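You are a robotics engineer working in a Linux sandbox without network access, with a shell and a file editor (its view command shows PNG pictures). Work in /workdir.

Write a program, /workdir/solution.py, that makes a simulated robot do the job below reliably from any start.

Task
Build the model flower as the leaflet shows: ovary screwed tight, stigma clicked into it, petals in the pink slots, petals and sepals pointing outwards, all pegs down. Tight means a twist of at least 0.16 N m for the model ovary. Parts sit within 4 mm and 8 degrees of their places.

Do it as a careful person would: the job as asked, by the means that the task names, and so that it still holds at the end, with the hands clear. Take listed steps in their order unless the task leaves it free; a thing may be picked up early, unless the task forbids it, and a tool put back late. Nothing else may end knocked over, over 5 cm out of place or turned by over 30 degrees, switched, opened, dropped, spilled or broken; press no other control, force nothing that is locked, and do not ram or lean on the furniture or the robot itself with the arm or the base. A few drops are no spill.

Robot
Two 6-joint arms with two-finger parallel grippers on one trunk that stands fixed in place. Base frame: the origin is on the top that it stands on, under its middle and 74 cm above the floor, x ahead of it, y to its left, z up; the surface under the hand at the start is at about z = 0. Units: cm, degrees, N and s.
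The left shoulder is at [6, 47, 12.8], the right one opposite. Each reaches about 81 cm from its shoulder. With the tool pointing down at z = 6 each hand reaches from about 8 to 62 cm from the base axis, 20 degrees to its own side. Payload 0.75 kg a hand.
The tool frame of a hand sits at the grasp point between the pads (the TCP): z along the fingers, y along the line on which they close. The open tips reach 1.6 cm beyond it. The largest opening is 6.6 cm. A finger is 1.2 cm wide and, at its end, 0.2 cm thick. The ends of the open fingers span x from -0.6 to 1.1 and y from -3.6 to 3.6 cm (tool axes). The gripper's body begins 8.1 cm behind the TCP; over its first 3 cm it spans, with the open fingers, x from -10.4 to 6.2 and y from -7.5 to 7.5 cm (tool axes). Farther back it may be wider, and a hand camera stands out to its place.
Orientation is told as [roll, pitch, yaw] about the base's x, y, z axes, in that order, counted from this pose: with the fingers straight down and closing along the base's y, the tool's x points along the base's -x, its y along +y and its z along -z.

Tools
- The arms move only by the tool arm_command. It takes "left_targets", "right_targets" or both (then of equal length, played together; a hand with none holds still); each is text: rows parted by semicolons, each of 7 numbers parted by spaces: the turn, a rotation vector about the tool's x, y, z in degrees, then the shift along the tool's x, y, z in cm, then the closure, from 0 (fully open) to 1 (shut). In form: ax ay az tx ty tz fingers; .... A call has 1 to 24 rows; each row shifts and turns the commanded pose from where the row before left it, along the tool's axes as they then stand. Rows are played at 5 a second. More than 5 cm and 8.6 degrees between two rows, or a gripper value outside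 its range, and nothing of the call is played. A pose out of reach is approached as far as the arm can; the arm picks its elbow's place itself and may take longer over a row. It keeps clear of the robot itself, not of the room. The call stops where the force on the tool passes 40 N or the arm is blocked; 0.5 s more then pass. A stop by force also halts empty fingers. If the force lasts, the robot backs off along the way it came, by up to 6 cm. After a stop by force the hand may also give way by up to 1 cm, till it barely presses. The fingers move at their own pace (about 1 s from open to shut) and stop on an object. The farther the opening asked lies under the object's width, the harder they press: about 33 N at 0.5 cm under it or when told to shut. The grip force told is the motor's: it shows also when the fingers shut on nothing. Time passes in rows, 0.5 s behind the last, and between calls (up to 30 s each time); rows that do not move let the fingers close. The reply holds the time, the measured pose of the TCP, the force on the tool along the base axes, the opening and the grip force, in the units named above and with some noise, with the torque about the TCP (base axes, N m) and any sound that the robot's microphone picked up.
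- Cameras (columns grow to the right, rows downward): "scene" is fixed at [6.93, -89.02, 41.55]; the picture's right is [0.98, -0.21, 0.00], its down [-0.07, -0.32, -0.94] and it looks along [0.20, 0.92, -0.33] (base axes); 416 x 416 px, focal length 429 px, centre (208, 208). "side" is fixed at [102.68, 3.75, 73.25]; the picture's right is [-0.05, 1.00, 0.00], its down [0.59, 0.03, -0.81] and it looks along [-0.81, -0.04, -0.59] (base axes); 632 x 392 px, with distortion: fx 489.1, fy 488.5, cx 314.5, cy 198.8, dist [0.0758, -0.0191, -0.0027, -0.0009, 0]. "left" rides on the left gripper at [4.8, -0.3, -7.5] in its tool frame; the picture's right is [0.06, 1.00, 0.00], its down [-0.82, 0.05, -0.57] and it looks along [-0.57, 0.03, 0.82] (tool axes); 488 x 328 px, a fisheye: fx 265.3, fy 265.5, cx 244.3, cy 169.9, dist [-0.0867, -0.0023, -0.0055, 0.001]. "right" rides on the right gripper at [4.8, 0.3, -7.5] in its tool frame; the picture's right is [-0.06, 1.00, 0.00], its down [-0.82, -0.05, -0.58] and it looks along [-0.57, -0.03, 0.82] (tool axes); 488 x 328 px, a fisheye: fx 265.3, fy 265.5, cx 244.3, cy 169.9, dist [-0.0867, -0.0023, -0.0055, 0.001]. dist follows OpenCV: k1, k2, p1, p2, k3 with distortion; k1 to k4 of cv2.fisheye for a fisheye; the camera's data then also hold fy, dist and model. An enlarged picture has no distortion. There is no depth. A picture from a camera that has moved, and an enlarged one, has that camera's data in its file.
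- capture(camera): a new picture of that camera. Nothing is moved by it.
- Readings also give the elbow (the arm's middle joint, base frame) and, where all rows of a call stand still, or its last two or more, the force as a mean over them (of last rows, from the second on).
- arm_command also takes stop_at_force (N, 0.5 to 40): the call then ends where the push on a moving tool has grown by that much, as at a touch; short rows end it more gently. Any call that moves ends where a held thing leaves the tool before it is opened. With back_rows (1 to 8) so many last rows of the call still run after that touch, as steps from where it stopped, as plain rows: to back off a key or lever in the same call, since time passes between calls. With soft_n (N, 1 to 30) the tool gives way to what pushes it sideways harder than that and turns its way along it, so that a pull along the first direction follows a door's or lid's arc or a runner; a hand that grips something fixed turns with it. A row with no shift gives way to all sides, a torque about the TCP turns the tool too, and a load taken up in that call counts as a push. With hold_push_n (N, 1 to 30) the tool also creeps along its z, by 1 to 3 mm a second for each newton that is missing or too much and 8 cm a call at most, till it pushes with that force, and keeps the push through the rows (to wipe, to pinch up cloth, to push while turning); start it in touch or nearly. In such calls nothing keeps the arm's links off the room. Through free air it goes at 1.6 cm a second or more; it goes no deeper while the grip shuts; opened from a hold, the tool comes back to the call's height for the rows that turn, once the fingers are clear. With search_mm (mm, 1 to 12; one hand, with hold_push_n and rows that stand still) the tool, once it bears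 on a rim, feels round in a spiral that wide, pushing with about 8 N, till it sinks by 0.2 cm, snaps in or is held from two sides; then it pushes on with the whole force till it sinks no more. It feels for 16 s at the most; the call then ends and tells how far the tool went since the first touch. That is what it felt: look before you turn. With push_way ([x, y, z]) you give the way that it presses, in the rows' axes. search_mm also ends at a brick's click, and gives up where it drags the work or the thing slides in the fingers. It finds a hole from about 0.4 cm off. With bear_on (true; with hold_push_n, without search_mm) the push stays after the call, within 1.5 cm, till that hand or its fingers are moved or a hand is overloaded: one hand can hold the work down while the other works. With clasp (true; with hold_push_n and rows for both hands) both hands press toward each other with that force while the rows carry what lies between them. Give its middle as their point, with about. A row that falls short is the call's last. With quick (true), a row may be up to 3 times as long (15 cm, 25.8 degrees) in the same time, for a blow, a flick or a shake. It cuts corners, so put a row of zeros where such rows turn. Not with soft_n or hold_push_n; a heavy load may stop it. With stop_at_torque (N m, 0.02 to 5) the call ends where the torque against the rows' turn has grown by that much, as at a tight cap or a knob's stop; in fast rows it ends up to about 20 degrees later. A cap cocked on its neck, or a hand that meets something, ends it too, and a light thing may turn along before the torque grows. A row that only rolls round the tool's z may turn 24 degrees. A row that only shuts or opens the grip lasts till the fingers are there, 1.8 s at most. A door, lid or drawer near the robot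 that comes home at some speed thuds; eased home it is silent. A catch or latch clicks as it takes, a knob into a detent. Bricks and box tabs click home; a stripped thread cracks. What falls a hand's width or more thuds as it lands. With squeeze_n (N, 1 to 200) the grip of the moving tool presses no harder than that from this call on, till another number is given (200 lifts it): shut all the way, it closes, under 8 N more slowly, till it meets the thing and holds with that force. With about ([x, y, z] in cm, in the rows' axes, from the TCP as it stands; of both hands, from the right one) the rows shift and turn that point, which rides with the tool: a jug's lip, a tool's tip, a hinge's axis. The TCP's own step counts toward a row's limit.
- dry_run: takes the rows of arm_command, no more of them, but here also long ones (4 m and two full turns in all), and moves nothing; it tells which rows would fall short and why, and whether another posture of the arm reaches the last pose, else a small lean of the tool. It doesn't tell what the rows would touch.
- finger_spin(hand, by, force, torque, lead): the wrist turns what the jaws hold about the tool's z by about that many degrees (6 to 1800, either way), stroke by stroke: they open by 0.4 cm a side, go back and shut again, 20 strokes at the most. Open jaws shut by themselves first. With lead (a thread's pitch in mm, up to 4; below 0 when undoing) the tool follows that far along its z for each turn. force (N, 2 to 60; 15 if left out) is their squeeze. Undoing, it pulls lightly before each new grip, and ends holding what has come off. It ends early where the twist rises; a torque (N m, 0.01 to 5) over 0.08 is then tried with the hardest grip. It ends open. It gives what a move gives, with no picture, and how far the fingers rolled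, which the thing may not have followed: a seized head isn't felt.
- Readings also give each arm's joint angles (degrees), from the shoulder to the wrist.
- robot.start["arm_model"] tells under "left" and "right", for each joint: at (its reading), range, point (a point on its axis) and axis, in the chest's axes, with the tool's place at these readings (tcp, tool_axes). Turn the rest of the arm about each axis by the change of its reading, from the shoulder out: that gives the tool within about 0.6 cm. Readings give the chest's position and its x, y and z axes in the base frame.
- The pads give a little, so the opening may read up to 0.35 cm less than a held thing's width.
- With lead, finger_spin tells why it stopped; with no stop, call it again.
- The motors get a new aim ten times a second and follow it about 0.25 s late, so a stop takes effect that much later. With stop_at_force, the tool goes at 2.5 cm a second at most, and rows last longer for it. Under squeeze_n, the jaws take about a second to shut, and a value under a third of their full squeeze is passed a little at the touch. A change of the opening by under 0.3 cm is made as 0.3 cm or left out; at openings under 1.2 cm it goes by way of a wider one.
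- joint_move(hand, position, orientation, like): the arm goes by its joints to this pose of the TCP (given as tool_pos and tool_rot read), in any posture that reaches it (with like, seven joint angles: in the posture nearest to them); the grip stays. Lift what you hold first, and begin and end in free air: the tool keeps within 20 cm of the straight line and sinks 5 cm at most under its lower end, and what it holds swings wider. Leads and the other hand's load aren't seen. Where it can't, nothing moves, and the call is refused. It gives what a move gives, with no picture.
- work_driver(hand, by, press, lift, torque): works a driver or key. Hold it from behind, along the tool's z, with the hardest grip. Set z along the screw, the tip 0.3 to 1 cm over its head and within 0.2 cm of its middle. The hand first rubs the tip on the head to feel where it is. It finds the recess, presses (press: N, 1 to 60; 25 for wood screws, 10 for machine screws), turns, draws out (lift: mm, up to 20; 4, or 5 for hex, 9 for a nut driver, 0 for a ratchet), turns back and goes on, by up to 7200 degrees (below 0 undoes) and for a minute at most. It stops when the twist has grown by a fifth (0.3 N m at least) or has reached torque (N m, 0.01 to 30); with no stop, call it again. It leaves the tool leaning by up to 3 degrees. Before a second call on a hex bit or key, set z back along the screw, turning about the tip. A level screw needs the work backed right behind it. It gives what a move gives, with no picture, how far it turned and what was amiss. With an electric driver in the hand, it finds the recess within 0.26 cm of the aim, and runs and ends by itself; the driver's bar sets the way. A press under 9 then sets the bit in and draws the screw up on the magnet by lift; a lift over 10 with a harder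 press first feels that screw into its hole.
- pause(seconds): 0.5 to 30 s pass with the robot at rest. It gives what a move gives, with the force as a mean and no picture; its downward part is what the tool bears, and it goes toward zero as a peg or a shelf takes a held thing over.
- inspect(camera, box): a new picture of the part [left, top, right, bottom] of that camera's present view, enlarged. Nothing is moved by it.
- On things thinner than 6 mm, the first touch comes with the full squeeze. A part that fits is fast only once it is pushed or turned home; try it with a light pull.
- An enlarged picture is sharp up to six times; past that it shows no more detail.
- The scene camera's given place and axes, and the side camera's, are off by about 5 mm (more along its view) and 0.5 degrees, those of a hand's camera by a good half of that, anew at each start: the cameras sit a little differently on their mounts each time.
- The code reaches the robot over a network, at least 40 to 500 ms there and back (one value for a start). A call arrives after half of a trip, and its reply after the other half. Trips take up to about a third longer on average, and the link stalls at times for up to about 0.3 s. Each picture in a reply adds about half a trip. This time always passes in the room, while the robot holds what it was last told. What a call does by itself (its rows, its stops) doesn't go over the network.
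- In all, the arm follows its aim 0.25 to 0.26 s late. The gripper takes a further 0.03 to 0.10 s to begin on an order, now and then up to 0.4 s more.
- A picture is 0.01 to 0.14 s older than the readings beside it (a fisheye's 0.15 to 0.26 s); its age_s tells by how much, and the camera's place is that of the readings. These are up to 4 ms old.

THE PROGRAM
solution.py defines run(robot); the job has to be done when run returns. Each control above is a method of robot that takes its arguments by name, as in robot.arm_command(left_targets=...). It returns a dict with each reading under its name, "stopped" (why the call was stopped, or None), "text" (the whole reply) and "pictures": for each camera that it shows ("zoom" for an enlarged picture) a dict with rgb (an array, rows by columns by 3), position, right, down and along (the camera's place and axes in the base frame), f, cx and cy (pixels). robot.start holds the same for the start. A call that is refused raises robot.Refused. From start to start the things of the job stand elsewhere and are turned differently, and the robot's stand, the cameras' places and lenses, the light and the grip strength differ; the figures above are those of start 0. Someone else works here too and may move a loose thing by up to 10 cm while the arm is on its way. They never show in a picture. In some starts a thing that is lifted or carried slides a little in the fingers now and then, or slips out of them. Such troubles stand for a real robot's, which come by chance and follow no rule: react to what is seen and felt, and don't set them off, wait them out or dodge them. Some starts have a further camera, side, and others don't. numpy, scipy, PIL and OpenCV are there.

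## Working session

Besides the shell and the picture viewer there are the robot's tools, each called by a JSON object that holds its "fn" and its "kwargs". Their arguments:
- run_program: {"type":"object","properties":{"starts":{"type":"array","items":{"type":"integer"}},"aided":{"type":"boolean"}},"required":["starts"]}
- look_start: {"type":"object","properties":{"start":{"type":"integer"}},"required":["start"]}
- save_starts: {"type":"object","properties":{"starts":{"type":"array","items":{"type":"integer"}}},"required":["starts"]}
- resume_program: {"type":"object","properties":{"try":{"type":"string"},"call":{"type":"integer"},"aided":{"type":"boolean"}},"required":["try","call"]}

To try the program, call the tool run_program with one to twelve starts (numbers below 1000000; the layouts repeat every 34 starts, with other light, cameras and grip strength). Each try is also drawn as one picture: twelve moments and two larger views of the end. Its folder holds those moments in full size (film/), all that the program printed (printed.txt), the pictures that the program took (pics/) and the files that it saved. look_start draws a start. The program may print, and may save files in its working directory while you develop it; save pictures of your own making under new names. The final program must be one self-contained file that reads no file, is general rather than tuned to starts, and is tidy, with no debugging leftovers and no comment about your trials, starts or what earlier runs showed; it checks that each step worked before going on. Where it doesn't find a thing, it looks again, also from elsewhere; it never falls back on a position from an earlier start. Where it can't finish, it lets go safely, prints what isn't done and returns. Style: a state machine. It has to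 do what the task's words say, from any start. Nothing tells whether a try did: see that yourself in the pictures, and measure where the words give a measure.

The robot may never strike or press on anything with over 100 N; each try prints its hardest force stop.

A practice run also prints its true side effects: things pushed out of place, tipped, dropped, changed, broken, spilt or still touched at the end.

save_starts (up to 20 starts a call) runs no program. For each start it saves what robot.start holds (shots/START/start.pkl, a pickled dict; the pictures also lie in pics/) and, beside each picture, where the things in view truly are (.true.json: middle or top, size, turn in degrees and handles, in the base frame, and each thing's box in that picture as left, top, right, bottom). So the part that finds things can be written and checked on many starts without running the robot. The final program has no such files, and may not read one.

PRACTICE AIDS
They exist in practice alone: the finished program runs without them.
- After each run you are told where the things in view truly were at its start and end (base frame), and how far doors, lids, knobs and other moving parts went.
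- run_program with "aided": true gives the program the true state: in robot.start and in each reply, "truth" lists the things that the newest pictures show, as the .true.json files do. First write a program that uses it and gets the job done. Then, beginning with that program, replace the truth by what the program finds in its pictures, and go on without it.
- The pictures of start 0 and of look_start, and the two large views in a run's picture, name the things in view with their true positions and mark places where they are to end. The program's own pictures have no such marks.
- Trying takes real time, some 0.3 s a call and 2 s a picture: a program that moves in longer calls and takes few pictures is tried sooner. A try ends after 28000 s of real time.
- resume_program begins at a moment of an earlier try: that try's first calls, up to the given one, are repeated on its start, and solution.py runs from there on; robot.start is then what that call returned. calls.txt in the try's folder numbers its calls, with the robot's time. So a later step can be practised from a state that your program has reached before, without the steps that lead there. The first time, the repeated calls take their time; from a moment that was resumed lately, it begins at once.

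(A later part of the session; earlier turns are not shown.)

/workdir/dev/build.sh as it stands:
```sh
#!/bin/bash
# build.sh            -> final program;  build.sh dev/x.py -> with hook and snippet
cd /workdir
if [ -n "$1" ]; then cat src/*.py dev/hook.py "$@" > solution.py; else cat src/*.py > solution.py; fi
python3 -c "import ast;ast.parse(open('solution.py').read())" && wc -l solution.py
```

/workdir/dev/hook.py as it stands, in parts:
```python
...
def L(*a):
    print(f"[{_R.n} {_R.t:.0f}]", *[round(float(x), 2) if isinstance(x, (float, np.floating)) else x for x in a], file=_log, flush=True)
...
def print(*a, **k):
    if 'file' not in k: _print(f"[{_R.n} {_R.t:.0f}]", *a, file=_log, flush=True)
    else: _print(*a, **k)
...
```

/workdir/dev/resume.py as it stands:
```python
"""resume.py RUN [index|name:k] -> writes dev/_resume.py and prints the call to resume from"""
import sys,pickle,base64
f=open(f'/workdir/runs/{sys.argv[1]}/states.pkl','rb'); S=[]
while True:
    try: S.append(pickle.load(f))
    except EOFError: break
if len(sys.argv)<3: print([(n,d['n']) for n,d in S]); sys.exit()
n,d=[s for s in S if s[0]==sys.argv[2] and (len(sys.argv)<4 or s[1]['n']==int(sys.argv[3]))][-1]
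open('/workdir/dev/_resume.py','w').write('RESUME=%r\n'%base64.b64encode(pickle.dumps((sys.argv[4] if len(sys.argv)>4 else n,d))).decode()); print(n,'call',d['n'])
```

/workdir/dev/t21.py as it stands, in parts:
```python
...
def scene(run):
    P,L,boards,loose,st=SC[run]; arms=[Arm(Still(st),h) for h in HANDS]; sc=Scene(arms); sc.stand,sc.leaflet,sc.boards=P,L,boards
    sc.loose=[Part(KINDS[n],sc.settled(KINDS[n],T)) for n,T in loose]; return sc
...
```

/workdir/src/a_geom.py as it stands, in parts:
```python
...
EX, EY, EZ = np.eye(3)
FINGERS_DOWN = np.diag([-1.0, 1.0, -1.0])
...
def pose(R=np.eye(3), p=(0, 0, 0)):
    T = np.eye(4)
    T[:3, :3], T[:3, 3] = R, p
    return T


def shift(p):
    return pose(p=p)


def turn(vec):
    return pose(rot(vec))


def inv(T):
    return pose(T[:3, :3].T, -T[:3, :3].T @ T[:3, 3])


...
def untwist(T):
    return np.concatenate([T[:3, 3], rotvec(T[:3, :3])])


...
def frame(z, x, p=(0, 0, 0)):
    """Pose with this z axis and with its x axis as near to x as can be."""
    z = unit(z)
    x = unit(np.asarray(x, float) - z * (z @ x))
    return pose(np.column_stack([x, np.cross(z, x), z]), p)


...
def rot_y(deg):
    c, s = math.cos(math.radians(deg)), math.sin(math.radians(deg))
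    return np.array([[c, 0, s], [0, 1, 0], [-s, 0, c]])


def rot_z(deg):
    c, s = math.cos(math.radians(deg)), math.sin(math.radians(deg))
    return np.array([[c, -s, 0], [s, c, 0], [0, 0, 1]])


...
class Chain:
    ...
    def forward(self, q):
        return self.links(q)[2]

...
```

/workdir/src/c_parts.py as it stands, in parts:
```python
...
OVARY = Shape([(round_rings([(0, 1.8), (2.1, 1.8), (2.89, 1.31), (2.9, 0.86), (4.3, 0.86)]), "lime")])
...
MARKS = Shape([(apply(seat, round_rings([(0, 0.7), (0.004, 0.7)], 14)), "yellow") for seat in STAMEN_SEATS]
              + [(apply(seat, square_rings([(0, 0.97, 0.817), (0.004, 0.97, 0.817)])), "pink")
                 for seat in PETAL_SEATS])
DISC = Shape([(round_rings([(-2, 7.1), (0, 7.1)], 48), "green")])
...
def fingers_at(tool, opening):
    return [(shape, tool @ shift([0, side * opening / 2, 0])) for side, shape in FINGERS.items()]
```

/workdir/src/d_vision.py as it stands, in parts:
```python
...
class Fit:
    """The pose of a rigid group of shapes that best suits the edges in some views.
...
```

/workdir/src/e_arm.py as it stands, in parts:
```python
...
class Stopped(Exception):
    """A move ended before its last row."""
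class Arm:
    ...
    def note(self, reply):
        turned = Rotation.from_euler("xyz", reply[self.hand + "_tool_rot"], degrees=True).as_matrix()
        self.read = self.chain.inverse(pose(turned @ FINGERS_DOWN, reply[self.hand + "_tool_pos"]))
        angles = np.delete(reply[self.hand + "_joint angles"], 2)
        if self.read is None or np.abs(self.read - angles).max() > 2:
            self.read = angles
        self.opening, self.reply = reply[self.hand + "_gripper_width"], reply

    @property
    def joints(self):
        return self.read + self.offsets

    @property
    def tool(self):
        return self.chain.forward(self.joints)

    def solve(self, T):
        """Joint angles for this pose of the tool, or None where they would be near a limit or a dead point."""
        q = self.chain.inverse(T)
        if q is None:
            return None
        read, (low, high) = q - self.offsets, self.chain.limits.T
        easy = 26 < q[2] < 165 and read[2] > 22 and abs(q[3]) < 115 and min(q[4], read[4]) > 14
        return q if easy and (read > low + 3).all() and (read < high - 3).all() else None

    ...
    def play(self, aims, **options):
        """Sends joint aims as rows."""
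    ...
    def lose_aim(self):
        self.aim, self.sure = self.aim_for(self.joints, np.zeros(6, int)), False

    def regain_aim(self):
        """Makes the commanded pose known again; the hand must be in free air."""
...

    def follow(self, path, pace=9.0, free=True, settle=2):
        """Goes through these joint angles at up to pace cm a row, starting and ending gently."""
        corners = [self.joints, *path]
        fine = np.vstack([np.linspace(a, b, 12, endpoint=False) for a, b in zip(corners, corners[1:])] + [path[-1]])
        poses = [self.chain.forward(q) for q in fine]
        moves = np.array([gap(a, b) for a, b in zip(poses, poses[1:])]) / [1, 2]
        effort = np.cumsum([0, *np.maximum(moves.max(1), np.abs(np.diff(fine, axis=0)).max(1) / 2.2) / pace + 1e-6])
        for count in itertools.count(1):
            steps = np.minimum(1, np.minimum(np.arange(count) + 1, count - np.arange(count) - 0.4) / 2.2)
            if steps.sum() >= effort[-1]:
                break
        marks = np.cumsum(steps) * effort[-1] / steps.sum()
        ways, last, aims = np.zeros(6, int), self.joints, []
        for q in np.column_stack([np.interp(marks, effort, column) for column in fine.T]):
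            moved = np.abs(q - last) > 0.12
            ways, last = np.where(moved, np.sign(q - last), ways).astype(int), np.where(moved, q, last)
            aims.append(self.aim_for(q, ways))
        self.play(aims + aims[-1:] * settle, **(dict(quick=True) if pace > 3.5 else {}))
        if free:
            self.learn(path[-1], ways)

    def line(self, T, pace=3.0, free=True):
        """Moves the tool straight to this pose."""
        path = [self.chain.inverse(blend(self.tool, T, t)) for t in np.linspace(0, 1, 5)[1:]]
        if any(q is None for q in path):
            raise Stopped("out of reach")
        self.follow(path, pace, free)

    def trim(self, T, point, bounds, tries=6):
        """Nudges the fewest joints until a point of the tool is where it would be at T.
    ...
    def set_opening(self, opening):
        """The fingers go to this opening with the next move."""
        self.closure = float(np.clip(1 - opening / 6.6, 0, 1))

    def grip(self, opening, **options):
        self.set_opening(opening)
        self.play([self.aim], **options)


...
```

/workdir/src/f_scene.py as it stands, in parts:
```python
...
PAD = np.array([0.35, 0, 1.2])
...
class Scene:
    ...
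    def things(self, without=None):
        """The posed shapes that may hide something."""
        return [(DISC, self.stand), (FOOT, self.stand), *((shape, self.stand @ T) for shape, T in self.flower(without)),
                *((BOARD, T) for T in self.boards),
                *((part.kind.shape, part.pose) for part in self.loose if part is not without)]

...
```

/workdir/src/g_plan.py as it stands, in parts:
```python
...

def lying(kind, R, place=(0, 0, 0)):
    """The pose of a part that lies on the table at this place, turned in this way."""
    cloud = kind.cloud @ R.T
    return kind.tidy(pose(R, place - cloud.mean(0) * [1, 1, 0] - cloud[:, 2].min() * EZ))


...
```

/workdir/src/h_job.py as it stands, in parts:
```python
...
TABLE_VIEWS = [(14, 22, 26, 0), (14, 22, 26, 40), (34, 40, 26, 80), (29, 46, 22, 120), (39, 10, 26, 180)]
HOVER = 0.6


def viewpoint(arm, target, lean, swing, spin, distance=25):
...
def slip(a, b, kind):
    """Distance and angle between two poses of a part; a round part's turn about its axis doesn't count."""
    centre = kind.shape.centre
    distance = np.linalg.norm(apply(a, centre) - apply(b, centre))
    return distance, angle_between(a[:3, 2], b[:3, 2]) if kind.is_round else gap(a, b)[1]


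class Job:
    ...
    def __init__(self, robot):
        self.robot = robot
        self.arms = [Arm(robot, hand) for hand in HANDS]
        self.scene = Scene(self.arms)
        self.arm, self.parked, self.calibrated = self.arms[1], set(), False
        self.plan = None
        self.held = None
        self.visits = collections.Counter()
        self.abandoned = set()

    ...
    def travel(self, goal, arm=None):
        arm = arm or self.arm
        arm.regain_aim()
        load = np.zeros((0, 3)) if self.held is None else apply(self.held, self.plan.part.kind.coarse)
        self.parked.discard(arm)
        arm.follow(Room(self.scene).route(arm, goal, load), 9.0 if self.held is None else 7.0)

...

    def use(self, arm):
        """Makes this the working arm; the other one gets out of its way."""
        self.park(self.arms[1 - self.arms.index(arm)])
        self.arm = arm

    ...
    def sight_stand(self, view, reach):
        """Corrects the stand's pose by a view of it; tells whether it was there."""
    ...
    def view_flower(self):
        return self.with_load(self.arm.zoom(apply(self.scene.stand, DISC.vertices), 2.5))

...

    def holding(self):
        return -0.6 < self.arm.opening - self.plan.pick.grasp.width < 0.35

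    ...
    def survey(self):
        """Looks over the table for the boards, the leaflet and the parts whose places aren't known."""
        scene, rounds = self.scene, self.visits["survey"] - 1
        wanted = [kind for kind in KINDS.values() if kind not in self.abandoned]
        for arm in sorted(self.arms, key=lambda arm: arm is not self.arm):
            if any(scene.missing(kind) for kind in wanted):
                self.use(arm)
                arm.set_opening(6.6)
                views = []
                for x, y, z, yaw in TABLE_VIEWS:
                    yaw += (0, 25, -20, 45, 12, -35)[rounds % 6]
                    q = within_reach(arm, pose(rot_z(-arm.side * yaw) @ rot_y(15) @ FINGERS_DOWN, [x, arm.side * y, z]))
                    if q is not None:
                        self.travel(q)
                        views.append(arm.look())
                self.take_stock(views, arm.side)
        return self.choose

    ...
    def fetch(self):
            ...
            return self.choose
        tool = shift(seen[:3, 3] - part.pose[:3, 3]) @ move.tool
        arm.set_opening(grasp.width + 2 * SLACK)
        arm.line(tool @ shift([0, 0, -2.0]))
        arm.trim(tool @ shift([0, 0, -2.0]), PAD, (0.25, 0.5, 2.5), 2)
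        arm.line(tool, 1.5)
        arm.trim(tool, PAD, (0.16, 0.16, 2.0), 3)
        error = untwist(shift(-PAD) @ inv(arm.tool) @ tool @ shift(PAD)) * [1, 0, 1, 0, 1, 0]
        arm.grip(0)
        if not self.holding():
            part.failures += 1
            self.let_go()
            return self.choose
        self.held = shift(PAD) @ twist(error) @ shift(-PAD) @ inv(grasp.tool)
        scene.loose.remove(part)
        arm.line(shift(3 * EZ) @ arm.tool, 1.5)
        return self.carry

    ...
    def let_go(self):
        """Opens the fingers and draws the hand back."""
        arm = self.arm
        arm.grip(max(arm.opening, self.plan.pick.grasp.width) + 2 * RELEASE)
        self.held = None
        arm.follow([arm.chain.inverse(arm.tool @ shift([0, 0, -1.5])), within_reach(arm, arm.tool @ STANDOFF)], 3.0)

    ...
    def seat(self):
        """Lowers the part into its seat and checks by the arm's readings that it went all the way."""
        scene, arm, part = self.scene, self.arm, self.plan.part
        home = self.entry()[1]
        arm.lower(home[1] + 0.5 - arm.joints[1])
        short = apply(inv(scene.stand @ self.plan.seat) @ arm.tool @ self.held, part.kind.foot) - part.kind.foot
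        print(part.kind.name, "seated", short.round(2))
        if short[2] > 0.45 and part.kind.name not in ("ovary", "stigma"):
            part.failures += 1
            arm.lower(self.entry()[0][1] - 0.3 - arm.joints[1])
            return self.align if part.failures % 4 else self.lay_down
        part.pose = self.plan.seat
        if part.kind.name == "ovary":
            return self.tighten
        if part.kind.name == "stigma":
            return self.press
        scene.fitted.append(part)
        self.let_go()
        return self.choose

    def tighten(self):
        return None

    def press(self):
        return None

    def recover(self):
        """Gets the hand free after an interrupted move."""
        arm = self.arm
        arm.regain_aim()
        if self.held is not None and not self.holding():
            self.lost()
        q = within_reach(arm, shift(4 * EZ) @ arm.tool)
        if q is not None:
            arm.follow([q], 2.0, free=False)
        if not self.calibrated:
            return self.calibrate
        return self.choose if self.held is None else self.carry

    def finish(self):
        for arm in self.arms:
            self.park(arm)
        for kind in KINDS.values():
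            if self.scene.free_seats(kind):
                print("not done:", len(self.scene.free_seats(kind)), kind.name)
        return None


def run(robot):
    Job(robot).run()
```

View /workdir/view/m.png

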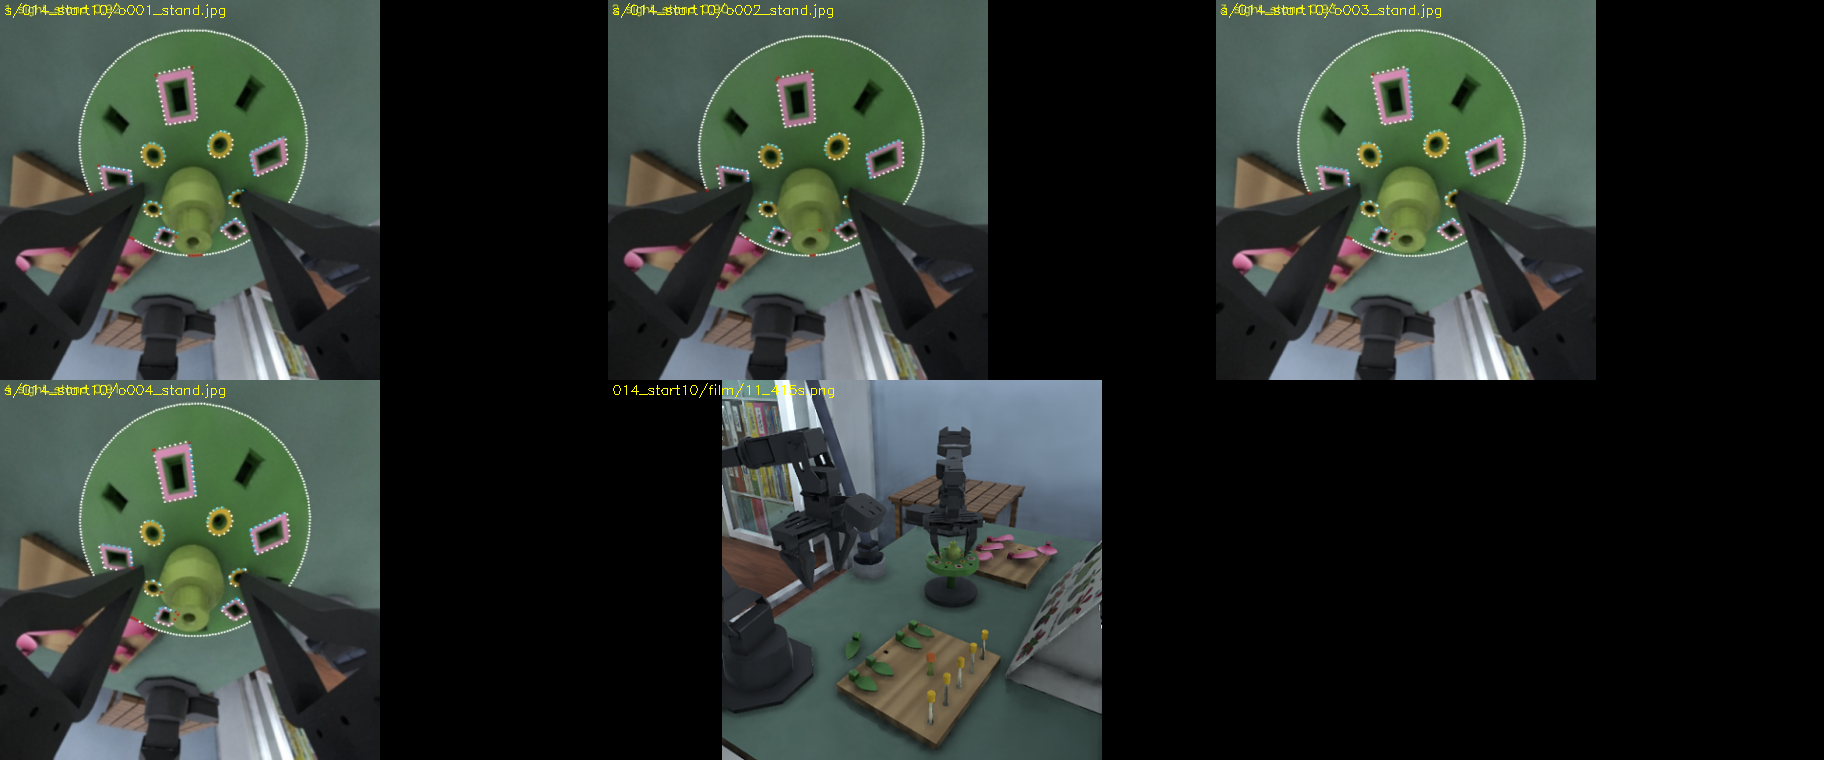

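```bash
cd /workdir; cat > dev/e8.py <<'EOF'
def STOP(job,state): return state.__name__=='tighten'
def show(job,tag):
    a=job.arm; r=a.reply; h=a.hand
    L(tag,'tool',untwist(inv(job.scene.stand)@a.tool)[:3],'lag',a.aim-a.read,'q5',a.joints[5],'open',a.opening,'F',r[h+'_wrist_force'],'Tz',np.array(r[h+'_torque'])@a.tool[:3,2],'ff',r[h+'_finger_force'])
def ovary(job):
    a=job.arm; sc=job.scene; v=job.view_flower(); v.blockers=fingers_at(a.tool,a.opening)
    f=Fit([MARKS,DISC],sc.stand,[v],0.5,(.5,.5,.2,.5,.5,5),riders=[(OVARY,shift([0,0,.2]))])
    g=Fit([OVARY],f.pose@shift([0,0,.2]),[v],0.4,(.05,.05,.5,1,1,1))
    L('   stand',untwist(f.pose),f.quality,'ovary',untwist(inv(f.pose)@g.pose),g.quality)
def AFTER(job,state):
    a=job.arm; R=job.robot; sc=job.scene; s=a.chain.sign; E=np.eye(6)[5]*s
    a.note(R.pause(seconds=0.5)); show(job,'start')
    a.grip(4.6); job.held=None
    T=frame(-EZ,a.tool[:3,0],sc.stand[:3,3]+2.9*EZ)
    a.line(T,1.0); a.trim(T,[0,0,1.2],(0.08,0.2,1.0)); ovary(job)
    for stroke in range(4):
        goal=-165*s; n=int(abs(goal-a.aim[5])/22)+1
        a.play([*np.linspace(a.aim,a.aim+(goal-a.aim[5])*np.eye(6)[5],n+1)[1:]]); show(job,'back')
        a.grip(0,squeeze_n=15); show(job,'grip')
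        for k in range(11):
            a.play([a.aim+10*E,a.aim+20*E,a.aim+30*E]); show(job,'turn')
            if np.array(a.reply[a.hand+'_torque'])@a.tool[:3,2]<-0.15 or abs(a.aim[5]-a.read[5])>8: break
        else:
            a.grip(4.6); ovary(job); continue
        break
    a.grip(4.6); show(job,'open'); ovary(job)
EOF
dev/build.sh dev/_resume.py dev/e8.py
```

```text
1864 solution.py
```

{"fn": "resume_program", "kwargs": {"try": "013_start10", "call": 77}}

```text
start 10: the program ran to its end; ended at 200 s after 56 calls; force stops 0; side effects: none; picture: runs/015_start10/film.png
truly, at the start (base frame, cm): flower model stand middle [27.4, 0.6, 6.3], turned -65.0 degrees; model petal middle [29.9, 36.0, 2.8], turned -95.0 degrees; model sepal middle [29.9, -21.1, 2.0], turned -96.0 degrees; model stamen middle [45.2, -22.7, 4.8], turned -96.0 degrees; model petal middle [29.2, 27.4, 2.8], turned -95.0 degrees; model sepal middle [29.4, -26.1, 2.0], turned -96.0 degrees; model stamen middle [44.7, -27.6, 4.8], turned -96.0 degrees; model petal middle [28.5, 18.9, 2.8], turned -95.0 degrees; model sepal middle [18.6, -32.3, 0.9], turned -165.0 degrees; model stamen middle [44.2, -32.6, 4.8], turned -96.0 degrees; model petal middle [45.3, 38.9, 1.4], turned -172.0 degrees; model sepal middle [28.3, -36.0, 2.0], turned -96.0 degrees; model stamen middle [43.7, -37.6, 4.8], turned -96.0 degrees; model petal middle [40.2, 26.5, 2.8], turned -95.0 degrees; model sepal middle [27.8, -41.0, 2.0], turned -96.0 degrees; model stamen middle [43.2, -42.6, 4.8], turned -96.0 degrees
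truly, at the end (base frame, cm): flower model stand middle [27.2, 0.7, 6.3], turned -67.0 degrees; model petal middle [29.9, 36.0, 2.8], turned -95.0 degrees; model sepal middle [29.9, -21.1, 2.0], turned -96.0 degrees; model stamen middle [45.2, -22.7, 4.8], turned -96.0 degrees; model petal middle [29.2, 27.4, 2.8], turned -95.0 degrees; model sepal middle [29.4, -26.1, 2.0], turned -96.0 degrees; model stamen middle [44.7, -27.6, 4.8], turned -96.0 degrees; model petal middle [28.5, 18.9, 2.8], turned -95.0 degrees; model sepal middle [18.6, -32.3, 0.9], turned -165.0 degrees; model stamen middle [44.2, -32.6, 4.8], turned -96.0 degrees; model petal middle [45.3, 38.9, 1.4], turned -172.0 degrees; model sepal middle [28.3, -36.0, 2.0], turned -96.0 degrees; model stamen middle [43.7, -37.6, 4.8], turned -96.0 degrees; model petal middle [40.2, 26.5, 2.8], turned -95.0 degrees; model sepal middle [27.8, -41.0, 2.0], turned -96.0 degrees; model stamen middle [43.2, -42.6, 4.8], turned -96.0 degrees
t 200.0 calls 56 pics 5
```

```bash
cd /workdir; cat runs/015_start10/log.txt | cut -c1-220
```

```text
[0 0] END
[1 128] start tool [-0.03  0.19  2.93] lag [ 0.02 -0.24 -0.7   0.02  0.12  0.14] q5 -128.64 open 3.45 F [-2.5, 5.4, 0.4] Tz -0.02 ff 29.4
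[3 132]     trim 0 True [ 0.07 -0.03  0.08 -0.13 -0.17  0.07] -> [ 0.07 -0.03  0.08 -0.13 -0.17  0.07]
[4 132]    stand [27.73  0.34 11.14 -0.42 -0.69 60.79] 0.94 ovary [ 0.02 -0.02  0.39 -0.48  0.31  0.08] 0.92
[5 135] back tool [0.13 0.   2.83] lag [ 0.01 -1.68 -0.82 -0.03  0.3   0.63] q5 165.32 open 4.55 F [2.5, -3.4, -0.1] Tz 0.03 ff 0.0
[6 136] grip tool [0.12 0.08 2.84] lag [-0.05 -1.71 -0.75 -0.01  0.06 -0.03] q5 165.99 open 3.5 F [2.8, -5.3, 0.6] Tz -0.01 ff 13.5
[7 138] turn tool [0.14 0.03 2.83] lag [-0.02 -1.66 -0.86  0.04  0.26 -0.52] q5 136.48 open 3.5 F [0.4, -1.2, -0.5] Tz -0.07 ff 13.6
[8 139] turn tool [ 0.14 -0.02  2.85] lag [-0.02 -1.58 -0.94  0.11  0.46 -0.73] q5 106.68 open 3.5 F [4.1, -5.3, 0.4] Tz -0.06 ff 14.1
[9 140] turn tool [ 0.11 -0.06  2.84] lag [-0.05 -1.61 -0.92  0.16  0.58 -0.54] q5 76.49 open 3.5 F [3.1, -7.6, 1.0] Tz -0.04 ff 14.2
[10 141] turn tool [ 0.11 -0.06  2.86] lag [ 0.   -1.51 -1.07  0.04  0.74 -0.57] q5 46.52 open 3.5 F [1.2, -1.7, 1.0] Tz -0.09 ff 14.3
[11 143] turn tool [ 0.02 -0.01  2.81] lag [-0.   -1.48 -1.2  -0.22  0.91 -0.67] q5 16.63 open 3.5 F [2.0, -7.4, -0.2] Tz -0.11 ff 14.0
[12 144] turn tool [-0.03  0.03  2.81] lag [-0.09 -1.54 -1.11 -0.18  0.82 -0.77] q5 -13.27 open 3.5 F [1.3, -3.3, 0.4] Tz -0.06 ff 14.1
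[13 145] turn tool [-0.06  0.21  2.8 ] lag [-0.23 -1.51 -1.18 -0.18  0.51 -0.63] q5 -43.41 open 3.5 F [0.1, -3.2, 0.0] Tz -0.08 ff 14.0
[14 146] turn tool [-0.05  0.26  2.79] lag [-0.23 -1.48 -1.23 -0.25  0.44 -0.63] q5 -73.42 open 3.5 F [-1.4, 0.6, -1.5] Tz -0.06 ff 13.7
[15 147] turn tool [-0.04  0.28  2.78] lag [-0.24 -1.58 -1.08 -0.22  0.21 -0.62] q5 -103.43 open 3.5 F [0.8, -5.3, 0.4] Tz -0.1 ff 14.0
[16 149] turn tool [0.01 0.29 2.78] lag [-0.23 -1.48 -1.25 -0.17  0.28 -0.28] q5 -133.76 open 3.5 F [0.0, -1.7, -1.1] Tz -0.11 ff 13.3
[17 150] turn tool [0.08 0.3  2.76] lag [-0.19 -1.43 -1.38 -0.11  0.29 -0.55] q5 -163.5 open 3.5 F [0.6, -4.5, 0.4] Tz -0.07 ff 13.9
[19 151]    stand [27.55  0.46 11.16 -0.7  -0.32 58.83] 0.93 ovary [-0.02 -0.03  0.3  -0.04  0.29  0.17] 0.94
[20 155] back tool [-0.05  0.07  3.04] lag [-0.18 -1.32 -1.03 -0.07  0.67  0.74] q5 165.22 open 4.6 F [3.0, -6.6, 0.0] Tz 0.0 ff 0.2
[21 156] grip tool [0.04 0.2  3.05] lag [-0.2  -1.38 -0.91 -0.04  0.09  0.33] q5 165.63 open 3.47 F [-1.5, 2.7, 0.0] Tz 0.05 ff 14.1
[22 157] turn tool [0.04 0.2  3.04] lag [-0.2  -1.36 -0.96 -0.03  0.14 -0.4 ] q5 136.35 open 3.47 F [-0.4, -3.4, -0.9] Tz -0.04 ff 13.3
[23 159] turn tool [0.04 0.21 3.03] lag [-0.21 -1.4  -0.92 -0.04  0.08 -0.71] q5 106.66 open 3.47 F [0.2, -3.0, 0.2] Tz -0.08 ff 13.5
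[24 160] turn tool [0.04 0.21 3.02] lag [-0.19 -1.38 -0.97 -0.08  0.14 -0.57] q5 76.53 open 3.47 F [0.8, -1.8, 1.1] Tz -0.06 ff 14.3
[25 161] turn tool [0.04 0.22 3.02] lag [-0.21 -1.33 -1.05 -0.03  0.2  -0.47] q5 46.42 open 3.47 F [-1.6, 2.5, -0.2] Tz -0.08 ff 13.8
[26 162] turn tool [0.05 0.21 3.01] lag [-0.16 -1.36 -1.02 -0.12  0.17 -0.42] q5 16.37 open 3.47 F [-3.0, 4.7, -0.5] Tz -0.09 ff 14.1
[27 163] turn tool [0.05 0.21 3.  ] lag [-0.15 -1.39 -0.99 -0.17  0.14 -0.32] q5 -13.72 open 3.47 F [-0.6, 1.0, -0.3] Tz -0.07 ff 14.1
[28 165] turn tool [0.05 0.21 3.  ] lag [-0.17 -1.4  -0.97 -0.1   0.12 -0.37] q5 -43.68 open 3.47 F [-2.4, 1.8, -1.1] Tz -0.06 ff 14.1
[29 166] turn tool [0.06 0.2  2.99] lag [-0.14 -1.35 -1.07 -0.13  0.22 -0.64] q5 -73.41 open 3.47 F [-2.3, 1.1, 0.0] Tz -0.07 ff 14.2
[30 167] turn tool [0.06 0.2  2.99] lag [-0.13 -1.38 -1.03 -0.17  0.17 -0.4 ] q5 -103.64 open 3.47 F [-1.6, 1.3, -0.7] Tz -0.11 ff 14.2
[31 168] turn tool [0.05 0.2  2.98] lag [-0.16 -1.42 -0.98 -0.11  0.14 -0.61] q5 -133.43 open 3.47 F [-1.1, 0.4, 0.1] Tz -0.12 ff 14.1
[32 169] turn tool [0.05 0.2  2.97] lag [-0.14 -1.46 -0.92 -0.16  0.08 -0.69] q5 -163.35 open 3.47 F [-0.9, 1.8, 0.5] Tz -0.12 ff 13.9
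[34 170]    stand [27.54  0.45 11.15 -0.72 -0.38 58.77] 0.93 ovary [-0.03 -0.03  0.2   0.09  0.68  0.15] 0.95
[35 174] back tool [0.04 0.12 3.1 ] lag [-0.18 -1.43 -0.72  0.05  0.08  0.85] q5 165.11 open 4.57 F [0.8, -1.4, -0.4] Tz 0.04 ff 0.1
[36 176] grip tool [-0.02  0.18  3.1 ] lag [-0.23 -1.42 -0.76 -0.07  0.08  0.4 ] q5 165.56 open 3.5 F [0.5, -3.2, 0.1] Tz 0.07 ff 14.0
[37 177] turn tool [-0.04  0.21  3.08] lag [-0.25 -1.41 -0.81 -0.1   0.12 -0.35] q5 136.3 open 3.5 F [0.5, -4.0, -0.3] Tz -0.05 ff 14.1
[38 178] turn tool [-0.02  0.25  3.06] lag [-0.25 -1.09 -1.39 -0.13  0.6  -0.24] q5 106.2 open 3.5 F [2.0, -6.9, 2.7] Tz -0.05 ff 14.0
[39 179] turn tool [0.   0.27 3.05] lag [-0.24 -1.04 -1.5  -0.14  0.62 -0.32] q5 76.27 open 3.5 F [-1.3, 1.6, 0.1] Tz -0.09 ff 13.9
[40 180] turn tool [0.02 0.3  3.06] lag [-0.22 -1.07 -1.44 -0.17  0.47 -0.49] q5 46.44 open 3.5 F [-1.2, 1.2, 0.3] Tz -0.06 ff 13.9
[41 182] turn tool [0.06 0.29 3.05] lag [-0.18 -1.06 -1.47 -0.19  0.45 -0.44] q5 16.4 open 3.5 F [-2.0, 0.7, -0.3] Tz -0.09 ff 13.9
[42 183] turn tool [0.09 0.28 3.04] lag [-0.18 -1.08 -1.46 -0.11  0.42 -0.66] q5 -13.39 open 3.5 F [-1.6, 1.4, -0.7] Tz -0.12 ff 14.1
[43 184] turn tool [0.13 0.21 3.04] lag [-0.11 -1.15 -1.34 -0.1   0.38 -0.4 ] q5 -43.64 open 3.49 F [-2.6, 2.0, -1.0] Tz -0.11 ff 13.8
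[44 185] turn tool [0.13 0.18 3.03] lag [-0.09 -1.12 -1.41 -0.07  0.51 -0.49] q5 -73.56 open 3.49 F [-1.9, 2.1, 0.6] Tz -0.07 ff 13.4
[45 186] turn tool [0.12 0.15 3.02] lag [-0.06 -1.12 -1.41 -0.14  0.62 -0.24] q5 -103.81 open 3.49 F [1.7, -4.1, 1.1] Tz -0.08 ff 13.5
[46 188] turn tool [0.05 0.16 3.  ] lag [-0.14 -1.12 -1.46 -0.1   0.75 -0.51] q5 -133.54 open 3.49 F [0.7, -3.1, -0.1] Tz -0.09 ff 14.0
[47 189] turn tool [0.03 0.2  3.01] lag [-0.16 -1.13 -1.43 -0.14  0.67 -0.43] q5 -163.62 open 3.49 F [-0.8, 0.6, -1.3] Tz -0.11 ff 13.6
[49 190]    stand [27.51  0.47 11.13 -0.67 -0.39 58.8 ] 0.94 ovary [-0.02 -0.03  0.07  0.01  0.31  0.27] 0.94
[50 194] back tool [0.03 0.09 3.31] lag [-0.11 -1.06 -0.96 -0.09  0.43  0.71] q5 165.24 open 4.59 F [0.8, -1.1, -0.5] Tz 0.06 ff 0.0
[51 195] grip tool [-0.05  0.14  3.3 ] lag [-0.19 -1.2  -0.74 -0.17  0.23  0.43] q5 165.52 open 3.47 F [-0.5, -2.1, 0.2] Tz 0.06 ff 13.8
[52 196] turn tool [-0.06  0.18  3.27] lag [-0.23 -1.17 -0.86 -0.17  0.27 -0.51] q5 136.47 open 3.47 F [-1.1, 0.7, -0.1] Tz -0.08 ff 13.2
[53 198] turn tool [-0.06  0.24  3.26] lag [-0.28 -1.16 -0.89 -0.13  0.16 -0.27] q5 106.22 open 3.47 F [0.1, -1.5, 0.2] Tz -0.11 ff 12.9
[54 199] turn tool [-0.05  0.31  3.29] lag [-0.27 -1.06 -1.01 -0.26  0.12 -0.84] q5 76.8 open 3.47 F [-2.0, -0.3, 0.0] Tz -0.34 ff 13.9
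[55 200] open tool [-0.05  0.28  3.3 ] lag [-0.26 -1.11 -0.91 -0.23  0.07 -0.03] q5 75.98 open 4.57 F [-1.0, -0.9, 0.0] Tz -0.06 ff 0.0
[56 200]    stand [27.51  0.48 11.17 -0.37 -0.21 58.8 ] 0.95 ovary [0.   0.01 0.01 0.52 0.32 0.11] 0.99
```

```bash
cd /workdir; cat > dev/e9.py <<'EOF'
def STOP(job,state): return state.__name__=='tighten'
def show(job,tag):
    a=job.arm; r=a.reply; h=a.hand
    L(tag,'tool',untwist(inv(job.scene.stand)@a.tool)[:3],'lag',(a.aim-a.read)[5],'q5',a.joints[5],'open',a.opening,'Tz',np.array(r[h+'_torque'])@a.tool[:3,2],'ff',r[h+'_finger_force'])
def ovary(job):
    a=job.arm; sc=job.scene; v=job.view_flower(); v.blockers=fingers_at(a.tool,a.opening)
    f=Fit([MARKS,DISC],sc.stand,[v],0.5,(.5,.5,.2,.5,.5,15),riders=[(OVARY,shift([0,0,.2]))])
    g=Fit([OVARY],f.pose@shift([0,0,.2]),[v],0.4,(.05,.05,.5,1,1,1)); sc.stand=f.pose
    L('   stand',untwist(f.pose),f.quality,'ovary',untwist(inv(f.pose)@g.pose),g.quality)
def AFTER(job,state):
    a=job.arm; R=job.robot; sc=job.scene; s=a.chain.sign; E=np.eye(6)[5]*s
    a.note(R.start); a.closure=1-4.6/6.6; a.lose_aim(); a.regain_aim(); job.held=None
    T=frame(-EZ,a.tool[:3,0],sc.stand[:3,3]+2.9*EZ); ovary(job)
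    T=frame(-EZ,a.tool[:3,0],sc.stand[:3,3]+2.7*EZ)
    a.line(T,1.0); a.trim(T,[0,0,1.2],(0.08,0.2,1.0))
    a.grip(0,squeeze_n=14); show(job,'grip')
    a.play([a.aim+15*E,a.aim+30*E,a.aim+45*E]); show(job,'turn')
    for k in range(22):
        a.play([a.aim+3*E]); show(job,'turn')
    a.grip(4.6); ovary(job)
    for sq in (20,27,200):
        a.grip(0,squeeze_n=sq); show(job,f'grip{sq}')
        for k in range(7):
            a.play([a.aim+2*E]); show(job,'turn')
        a.grip(4.6); ovary(job)
EOF
dev/build.sh dev/_resume.py dev/e9.py; sed -n 126,129p runs/015_start10/calls.txt
```

```text
1863 solution.py
126 189.8 s inspect
127 193.9 s arm_command
128 195.3 s arm_command
129 196.4 s arm_command
```

{"fn": "resume_program", "kwargs": {"try": "015_start10", "call": 127}}

```text
start 10: the program ran to its end; ended at 244 s after 59 calls; force stops 0; side effects: none; picture: runs/016_start10/film.png
truly, at the start (base frame, cm): flower model stand middle [27.4, 0.6, 6.3], turned -65.0 degrees; model petal middle [29.9, 36.0, 2.8], turned -95.0 degrees; model sepal middle [29.9, -21.1, 2.0], turned -96.0 degrees; model stamen middle [45.2, -22.7, 4.8], turned -96.0 degrees; model petal middle [29.2, 27.4, 2.8], turned -95.0 degrees; model sepal middle [29.4, -26.1, 2.0], turned -96.0 degrees; model stamen middle [44.7, -27.6, 4.8], turned -96.0 degrees; model petal middle [28.5, 18.9, 2.8], turned -95.0 degrees; model sepal middle [18.6, -32.3, 0.9], turned -165.0 degrees; model stamen middle [44.2, -32.6, 4.8], turned -96.0 degrees; model petal middle [45.3, 38.9, 1.4], turned -172.0 degrees; model sepal middle [28.3, -36.0, 2.0], turned -96.0 degrees; model stamen middle [43.7, -37.6, 4.8], turned -96.0 degrees; model petal middle [40.2,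 26.5, 2.8], turned -95.0 degrees; model sepal middle [27.8, -41.0, 2.0], turned -96.0 degrees; model stamen middle [43.2, -42.6, 4.8], turned -96.0 degrees
truly, at the end (base frame, cm): flower model stand middle [27.4, 0.6, 6.3], turned -71.0 degrees; model petal middle [29.9, 36.0, 2.8], turned -95.0 degrees; model sepal middle [29.9, -21.1, 2.0], turned -96.0 degrees; model stamen middle [45.2, -22.7, 4.8], turned -96.0 degrees; model petal middle [29.2, 27.4, 2.8], turned -95.0 degrees; model sepal middle [29.4, -26.1, 2.0], turned -96.0 degrees; model stamen middle [44.7, -27.6, 4.8], turned -96.0 degrees; model petal middle [28.5, 18.9, 2.8], turned -95.0 degrees; model sepal middle [18.6, -32.3, 0.9], turned -165.0 degrees; model stamen middle [44.2, -32.6, 4.8], turned -96.0 degrees; model petal middle [45.3, 38.9, 1.4], turned -172.0 degrees; model sepal middle [28.3, -36.0, 2.0], turned -96.0 degrees; model stamen middle [43.7, -37.6, 4.8], turned -96.0 degrees; model petal middle [40.2, 26.5, 2.8], turned -95.0 degrees; model sepal middle [27.8, -41.0, 2.0], turned -96.0 degrees; model stamen middle [43.2, -42.6, 4.8], turned -96.0 degrees
t 243.7 calls 59 pics 5
```

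```bash
cd /workdir; cat runs/016_start10/log.txt | cut -c1-220
```

```text
[0 0] END
[2 195]    stand [27.51  0.46 11.15 -0.57 -0.48 58.79] 0.95 ovary [-0.01 -0.02  0.06  0.09  0.64  0.02] 0.96
[3 196]     trim 0 True [-0.02  0.06 -0.11  0.19  0.06 -0.01] -> [-0.02  0.06 -0.11  0.19  0.06 -0.01]
[4 198] grip tool [ 0.05 -0.06  2.56] lag 0.16 q5 165.32 open 3.52 Tz -0.01 ff 12.2
[5 199] turn tool [ 0.04 -0.04  2.54] lag -0.61 q5 121.09 open 3.52 Tz -0.08 ff 12.4
[6 200] turn tool [ 0.04 -0.04  2.54] lag -0.57 q5 118.05 open 3.52 Tz -0.08 ff 12.2
[7 201] turn tool [ 0.04 -0.04  2.54] lag -0.37 q5 114.85 open 3.52 Tz -0.05 ff 12.2
[8 201] turn tool [ 0.04 -0.04  2.54] lag -0.48 q5 111.96 open 3.52 Tz -0.08 ff 11.6
[9 202] turn tool [ 0.04 -0.04  2.54] lag -0.48 q5 108.96 open 3.52 Tz -0.09 ff 11.7
[10 203] turn tool [ 0.04 -0.05  2.54] lag -0.54 q5 106.02 open 3.52 Tz -0.06 ff 12.0
[11 204] turn tool [ 0.04 -0.04  2.53] lag -0.26 q5 102.73 open 3.52 Tz -0.08 ff 11.9
[12 204] turn tool [ 0.04 -0.04  2.53] lag -0.36 q5 99.84 open 3.52 Tz -0.06 ff 11.9
[13 205] turn tool [ 0.04 -0.04  2.53] lag -0.46 q5 96.94 open 3.52 Tz -0.12 ff 11.9
[14 206] turn tool [ 0.04 -0.05  2.53] lag -0.63 q5 94.11 open 3.52 Tz -0.15 ff 12.1
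[15 207] turn tool [ 0.04 -0.05  2.53] lag -0.74 q5 91.21 open 3.52 Tz -0.17 ff 12.1
[16 208] turn tool [ 0.05 -0.04  2.53] lag -0.74 q5 88.22 open 3.52 Tz -0.21 ff 11.5
[17 208] turn tool [ 0.05 -0.04  2.53] lag -0.7 q5 85.18 open 3.52 Tz -0.25 ff 11.7
[18 209] turn tool [ 0.05 -0.04  2.53] lag -1.01 q5 82.48 open 3.52 Tz -0.25 ff 11.8
[19 210] turn tool [ 0.05 -0.04  2.53] lag -0.82 q5 79.3 open 3.52 Tz -0.28 ff 11.8
[20 211] turn tool [ 0.05 -0.04  2.52] lag -1.22 q5 76.7 open 3.52 Tz -0.35 ff 11.9
[21 212] turn tool [ 0.05 -0.04  2.52] lag -0.94 q5 73.41 open 3.55 Tz -0.3 ff 12.4
[22 213] turn tool [ 0.03 -0.01  2.51] lag -0.79 q5 70.26 open 3.54 Tz -0.22 ff 12.7
[23 214] turn tool [ 0.04 -0.02  2.48] lag -0.93 q5 67.4 open 3.55 Tz -0.26 ff 12.8
[24 214] turn tool [ 0.06 -0.04  2.47] lag -0.94 q5 64.42 open 3.53 Tz -0.2 ff 12.3
[25 215] turn tool [0.02 0.03 2.47] lag -0.81 q5 61.28 open 3.51 Tz -0.26 ff 11.4
[26 216] turn tool [0.05 0.01 2.47] lag -0.82 q5 58.3 open 3.49 Tz -0.32 ff 14.0
[27 217] turn tool [ 0.04 -0.01  2.47] lag -1.13 q5 55.61 open 3.48 Tz -0.28 ff 13.5
[29 218]    stand [27.53  0.51 11.16 -0.34 -0.18 58.91] 0.96 ovary [-0.    0.03  0.06  0.27 -0.05  0.03] 0.92
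[30 220] grip20 tool [-0.02 -0.01  2.46] lag -1.03 q5 55.51 open 3.47 Tz 0.1 ff 19.1
[31 220] turn tool [-0.02 -0.01  2.46] lag -0.93 q5 53.41 open 3.47 Tz -0.34 ff 18.8
[32 221] turn tool [-0.02 -0.01  2.46] lag -1.11 q5 51.59 open 3.47 Tz -0.34 ff 18.2
[33 222] turn tool [-0.01 -0.02  2.46] lag -1.03 q5 49.5 open 3.46 Tz -0.35 ff 18.4
[34 223] turn tool [-0.01 -0.02  2.46] lag -1.1 q5 47.58 open 3.47 Tz -0.43 ff 19.0
[35 224] turn tool [-0.   -0.03  2.46] lag -1.26 q5 45.74 open 3.47 Tz -0.46 ff 18.7
[36 225] turn tool [-0.   -0.05  2.46] lag -1.29 q5 43.77 open 3.47 Tz -0.42 ff 19.1
[37 225] turn tool [-0.   -0.05  2.45] lag -0.98 q5 41.45 open 3.45 Tz -0.4 ff 18.1
[39 226]    stand [27.54  0.52 11.17 -0.32 -0.12 58.88] 0.95 ovary [-0.01  0.02  0.02  0.64  0.12  0.03] 0.93
[40 228] grip27 tool [-0.02 -0.02  2.42] lag -0.28 q5 40.75 open 3.45 Tz -0.15 ff 28.9
[41 229] turn tool [-0.02 -0.02  2.43] lag -1.2 q5 39.67 open 3.45 Tz -0.52 ff 29.0
[42 230] turn tool [-0.02 -0.02  2.43] lag -1.57 q5 38.05 open 3.44 Tz -0.58 ff 28.1
[43 230] turn tool [-0.02 -0.02  2.43] lag -1.58 q5 36.06 open 3.44 Tz -0.59 ff 28.6
[44 231] turn tool [-0.02  0.02  2.43] lag -1.53 q5 34.0 open 3.45 Tz -0.6 ff 28.4
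[45 232] turn tool [-0.03  0.11  2.42] lag -1.25 q5 31.73 open 3.44 Tz -0.53 ff 28.5
[46 233] turn tool [-0.02  0.07  2.41] lag -1.55 q5 30.03 open 3.45 Tz -0.59 ff 29.2
[47 234] turn tool [-0.    0.14  2.42] lag -1.13 q5 27.61 open 3.46 Tz -0.5 ff 29.0
[49 235]    stand [27.57  0.49 11.16 -0.4  -0.12 57.78] 0.94 ovary [-0.    0.01 -0.01  0.8   0.22 -0.04] 0.95
[50 237] grip200 tool [-0.01  0.19  2.43] lag -1.14 q5 27.62 open 3.46 Tz -0.07 ff 29.0
[51 238] turn tool [0.01 0.15 2.42] lag -1.36 q5 25.84 open 3.47 Tz -0.51 ff 28.9
[52 238] turn tool [0.02 0.11 2.42] lag -1.25 q5 23.72 open 3.47 Tz -0.55 ff 28.9
[53 239] turn tool [0.03 0.06 2.43] lag -1.18 q5 21.66 open 3.47 Tz -0.41 ff 28.5
[54 240] turn tool [0.04 0.06 2.42] lag -1.39 q5 19.87 open 3.47 Tz -0.42 ff 28.5
[55 241] turn tool [0.05 0.07 2.42] lag -1.13 q5 17.61 open 3.48 Tz -0.39 ff 28.8
[56 242] turn tool [0.06 0.05 2.44] lag -1.15 q5 15.63 open 3.47 Tz -0.41 ff 29.1
[57 242] turn tool [0.08 0.09 2.44] lag -1.43 q5 13.91 open 3.45 Tz -0.46 ff 28.9
[59 244]    stand [27.74  0.4  11.16 -0.35 -0.11 54.75] 0.95 ovary [-0.    0.01  0.02  0.57 -0.1  -0.04] 0.96
```

```bash
cd /workdir
python3 - <<'EOF'
import re
p='/workdir/src/e_arm.py'; s=open(p).read()
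s=s.replace('''    def solve(self, T):''','''    @property
    def torque(self):
        """The twist about the tool's z that the wrist puts out, its own friction included."""
        return -float(self.tool[:3, 2] @ self.reply[self.hand + "_torque"])

    def solve(self, T):''')
s=s.replace("def follow(self, path, pace=9.0, free=True, settle=2):","def follow(self, path, pace=9.0, free=True, settle=2, **options):")
s=s.replace("self.play(aims + aims[-1:] * settle, **(dict(quick=True) if pace > 3.5 else {}))","self.play(aims + aims[-1:] * settle, quick=pace > 3.5, **options)")
open(p,'w').write(s)

p='/workdir/src/g_plan.py'; s=open(p).read()
s=s.replace('''def lying(kind, R''','''def plan_stroke(arms, centre):
    """An arm and its joint angles, 3 degrees apart, along a long clockwise turn round a point, with the least lean."""
    for lean, arm in itertools.product((0, 10, 16, 22, 28, 34), arms):
        runs = [[]]
        for yaw in range(720, 0, -3):
            q = arm.solve(pose(rot_z(yaw) @ rot_y(-lean) @ FINGERS_DOWN, centre) @ shift(-PAD[2] * EZ))
            if q is None or runs[-1] and np.abs(q - runs[-1][-1]).max() > 20:
                runs.append([])
            if q is not None:
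                runs[-1].append(q)
        path = max(runs, key=len)[1:-1]
        if len(path) > 28:
            return arm, path
    raise Stopped("out of reach")


def lying(kind, R''')
open(p,'w').write(s)

p='/workdir/src/h_job.py'; s=open(p).read()
s=s.replace('''        arm.grip(0)
        if not self.holding():''','''        arm.grip(0, squeeze_n=200)
        if not self.holding():''')
s=s.replace('''        part.pose = self.plan.seat
        if part.kind.name == "ovary":
            return self.tighten
        if part.kind.name == "stigma":
            return self.press
        scene.fitted.append(part)
        self.let_go()
        return self.choose

    def tighten(self):
        return None
''','''        part.pose = self.plan.seat
        if part.kind.name == "stigma":
            return self.press
        scene.fitted.append(part)
        if part.kind.name == "ovary":
            self.held, self.strokes = None, 0
            return self.screw
        self.let_go()
        return self.verify

    def grip_ovary(self, squeeze):
        """Takes a new grip on the ovary; gives the joint angles of a stroke, or None if it isn't on the stud."""
        scene = self.scene
        self.arm.grip(5.8)
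        view = self.view_flower()
        if not self.sight_stand(view, 0.7) or self.sight_fitted(self.plan.part, [view])[0] > 0.7:
            return None
        arm, path = plan_stroke(self.arms_in_turn(), scene.stand[:3, 3] + 1.55 * EZ)
        self.use(arm)
        arm.set_opening(5.8)
        self.travel(path[0])
        arm.trim(arm.chain.forward(path[0]), PAD[2] * EZ, (0.1, 0.25, 1.5), 4)
        arm.grip(0, squeeze_n=squeeze)
        return path if self.holding() else None

    def screw(self):
        """Turns the ovary by one stroke, in a grip so light that it slips before the stand would turn."""
        self.strokes += 1
        path = self.grip_ovary(12) if self.strokes < 25 else None
        if path is None:
            self.let_go()
            return self.verify
        try:
            self.arm.follow(path[1:], 9.0 if len(path) > 100 else 5.0, False, 0, stop_at_torque=0.1)
        except Stopped:
            return self.tighten
        return self.tighten if self.arm.torque > 0.2 else self.screw

    def tighten(self):
        """Turns the ovary in small steps and a firm grip until the wrist reads twice the twist that is asked."""
        path, firm = self.grip_ovary(22) or [], 0
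        for q in path[1:9]:
            self.arm.follow([q], 3.0, False, 0)
            print("torque", self.arm.torque)
            firm += self.arm.torque > TIGHT + 0.12
            if firm == 4 or self.arm.torque > TIGHT + 0.2:
                self.tight = True
                self.let_go()
                return self.verify
        return self.screw

    def verify(self):
        view = self.view_flower()
        self.sight_stand(view, 0.5)
        self.sight_fitted(self.plan.part, [view])
        return self.choose
''')
s=s.replace('''    def holding(self):''','''    def sight_fitted(self, part, views):
        """How far a fitted part is from its seat, in cm and degrees, and its pose; far if it isn't seen there."""
        kind, place = part.kind, self.scene.stand @ part.pose
        fit = Fit([kind.shape], place, views, 0.5, (0.3, 0.3, 0.5, 6, 6, 6), self.scene.things(part))
        print("fitted", kind.name, np.round(slip(place, fit.pose, kind), 2))
        return slip(place, fit.pose, kind) if fit.quality > 0.5 else (99, 99)

    def holding(self):''')
s=s.replace('''    def use(self, arm):''','''    def arms_in_turn(self):
        return sorted(self.arms, key=lambda arm: arm is not self.arm)

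    def use(self, arm):''')
s=s.replace("for arm in sorted(self.arms, key=lambda arm: arm is not self.arm):\n            if any","for arm in self.arms_in_turn():\n            if any")
s=s.replace("HOVER = 0.6\n","HOVER = 0.6\nTIGHT = 0.16\n")
s=s.replace("        self.held = None\n        self.visits","        self.held = None\n        self.strokes, self.tight = 0, False\n        self.visits")
open(p,'w').write(s)
EOF
cat > dev/e7.py <<'EOF'
def STOP(job,state): return state.__name__=='press' or _R.t>900
EOF
python3 dev/resume.py 013_start10 seat; dev/build.sh dev/_resume.py dev/e7.py
```

```text
seat call 76
1917 solution.py
```

{"fn": "resume_program", "kwargs": {"try": "013_start10", "call": 76}}

```text
start 10: the program ran to its end; ended at 501 s after 263 calls; force stops 0; side effects: bloom style is still touched; picture: runs/017_start10/film.png
truly, at the start (base frame, cm): flower model stand middle [27.4, 0.6, 6.3], turned -65.0 degrees; model petal middle [29.9, 36.0, 2.8], turned -95.0 degrees; model sepal middle [29.9, -21.1, 2.0], turned -96.0 degrees; model stamen middle [45.2, -22.7, 4.8], turned -96.0 degrees; model petal middle [29.2, 27.4, 2.8], turned -95.0 degrees; model sepal middle [29.4, -26.1, 2.0], turned -96.0 degrees; model stamen middle [44.7, -27.6, 4.8], turned -96.0 degrees; model petal middle [28.5, 18.9, 2.8], turned -95.0 degrees; model sepal middle [18.6, -32.3, 0.9], turned -165.0 degrees; model stamen middle [44.2, -32.6, 4.8], turned -96.0 degrees; model petal middle [45.3, 38.9, 1.4], turned -172.0 degrees; model sepal middle [28.3, -36.0, 2.0], turned -96.0 degrees; model stamen middle [43.7, -37.6, 4.8], turned -96.0 degrees; model petal middle [40.2, 26.5, 2.8], turned -95.0 degrees; model sepal middle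 [27.8, -41.0, 2.0], turned -96.0 degrees; model stamen middle [43.2, -42.6, 4.8], turned -96.0 degrees
truly, at the end (base frame, cm): flower model stand middle [27.4, 0.6, 6.3], turned -65.0 degrees; model petal middle [18.6, 2.3, 12.2], turned 79.0 degrees; model sepal middle [28.4, -7.6, 11.4], turned -173.0 degrees; model stamen middle [45.1, -22.6, 4.8], turned -96.0 degrees; model petal middle [23.1, -7.2, 12.2], turned 151.0 degrees; model sepal middle [35.5, -0.9, 11.4], turned -101.0 degrees; model stamen middle [44.6, -27.6, 4.8], turned -96.0 degrees; model petal middle [26.2, 9.5, 12.2], turned 7.0 degrees; model sepal middle [31.4, 7.9, 11.4], turned -29.0 degrees; model stamen middle [44.1, -32.6, 4.8], turned -96.0 degrees; model petal middle [33.5, -5.9, 12.2], turned -137.0 degrees; model sepal middle [21.7, 6.7, 11.4], turned 43.0 degrees; model stamen middle [43.6, -37.6, 4.8], turned -96.0 degrees; model petal middle [35.5, 4.4, 12.2], turned -65.0 degrees; model sepal middle [19.9, -2.9, 11.4], turned 115.0 degrees; model stamen middle [43.1, -42.5, 4.8], turned -96.0 degrees
t 501.4 calls 263 pics 65
```

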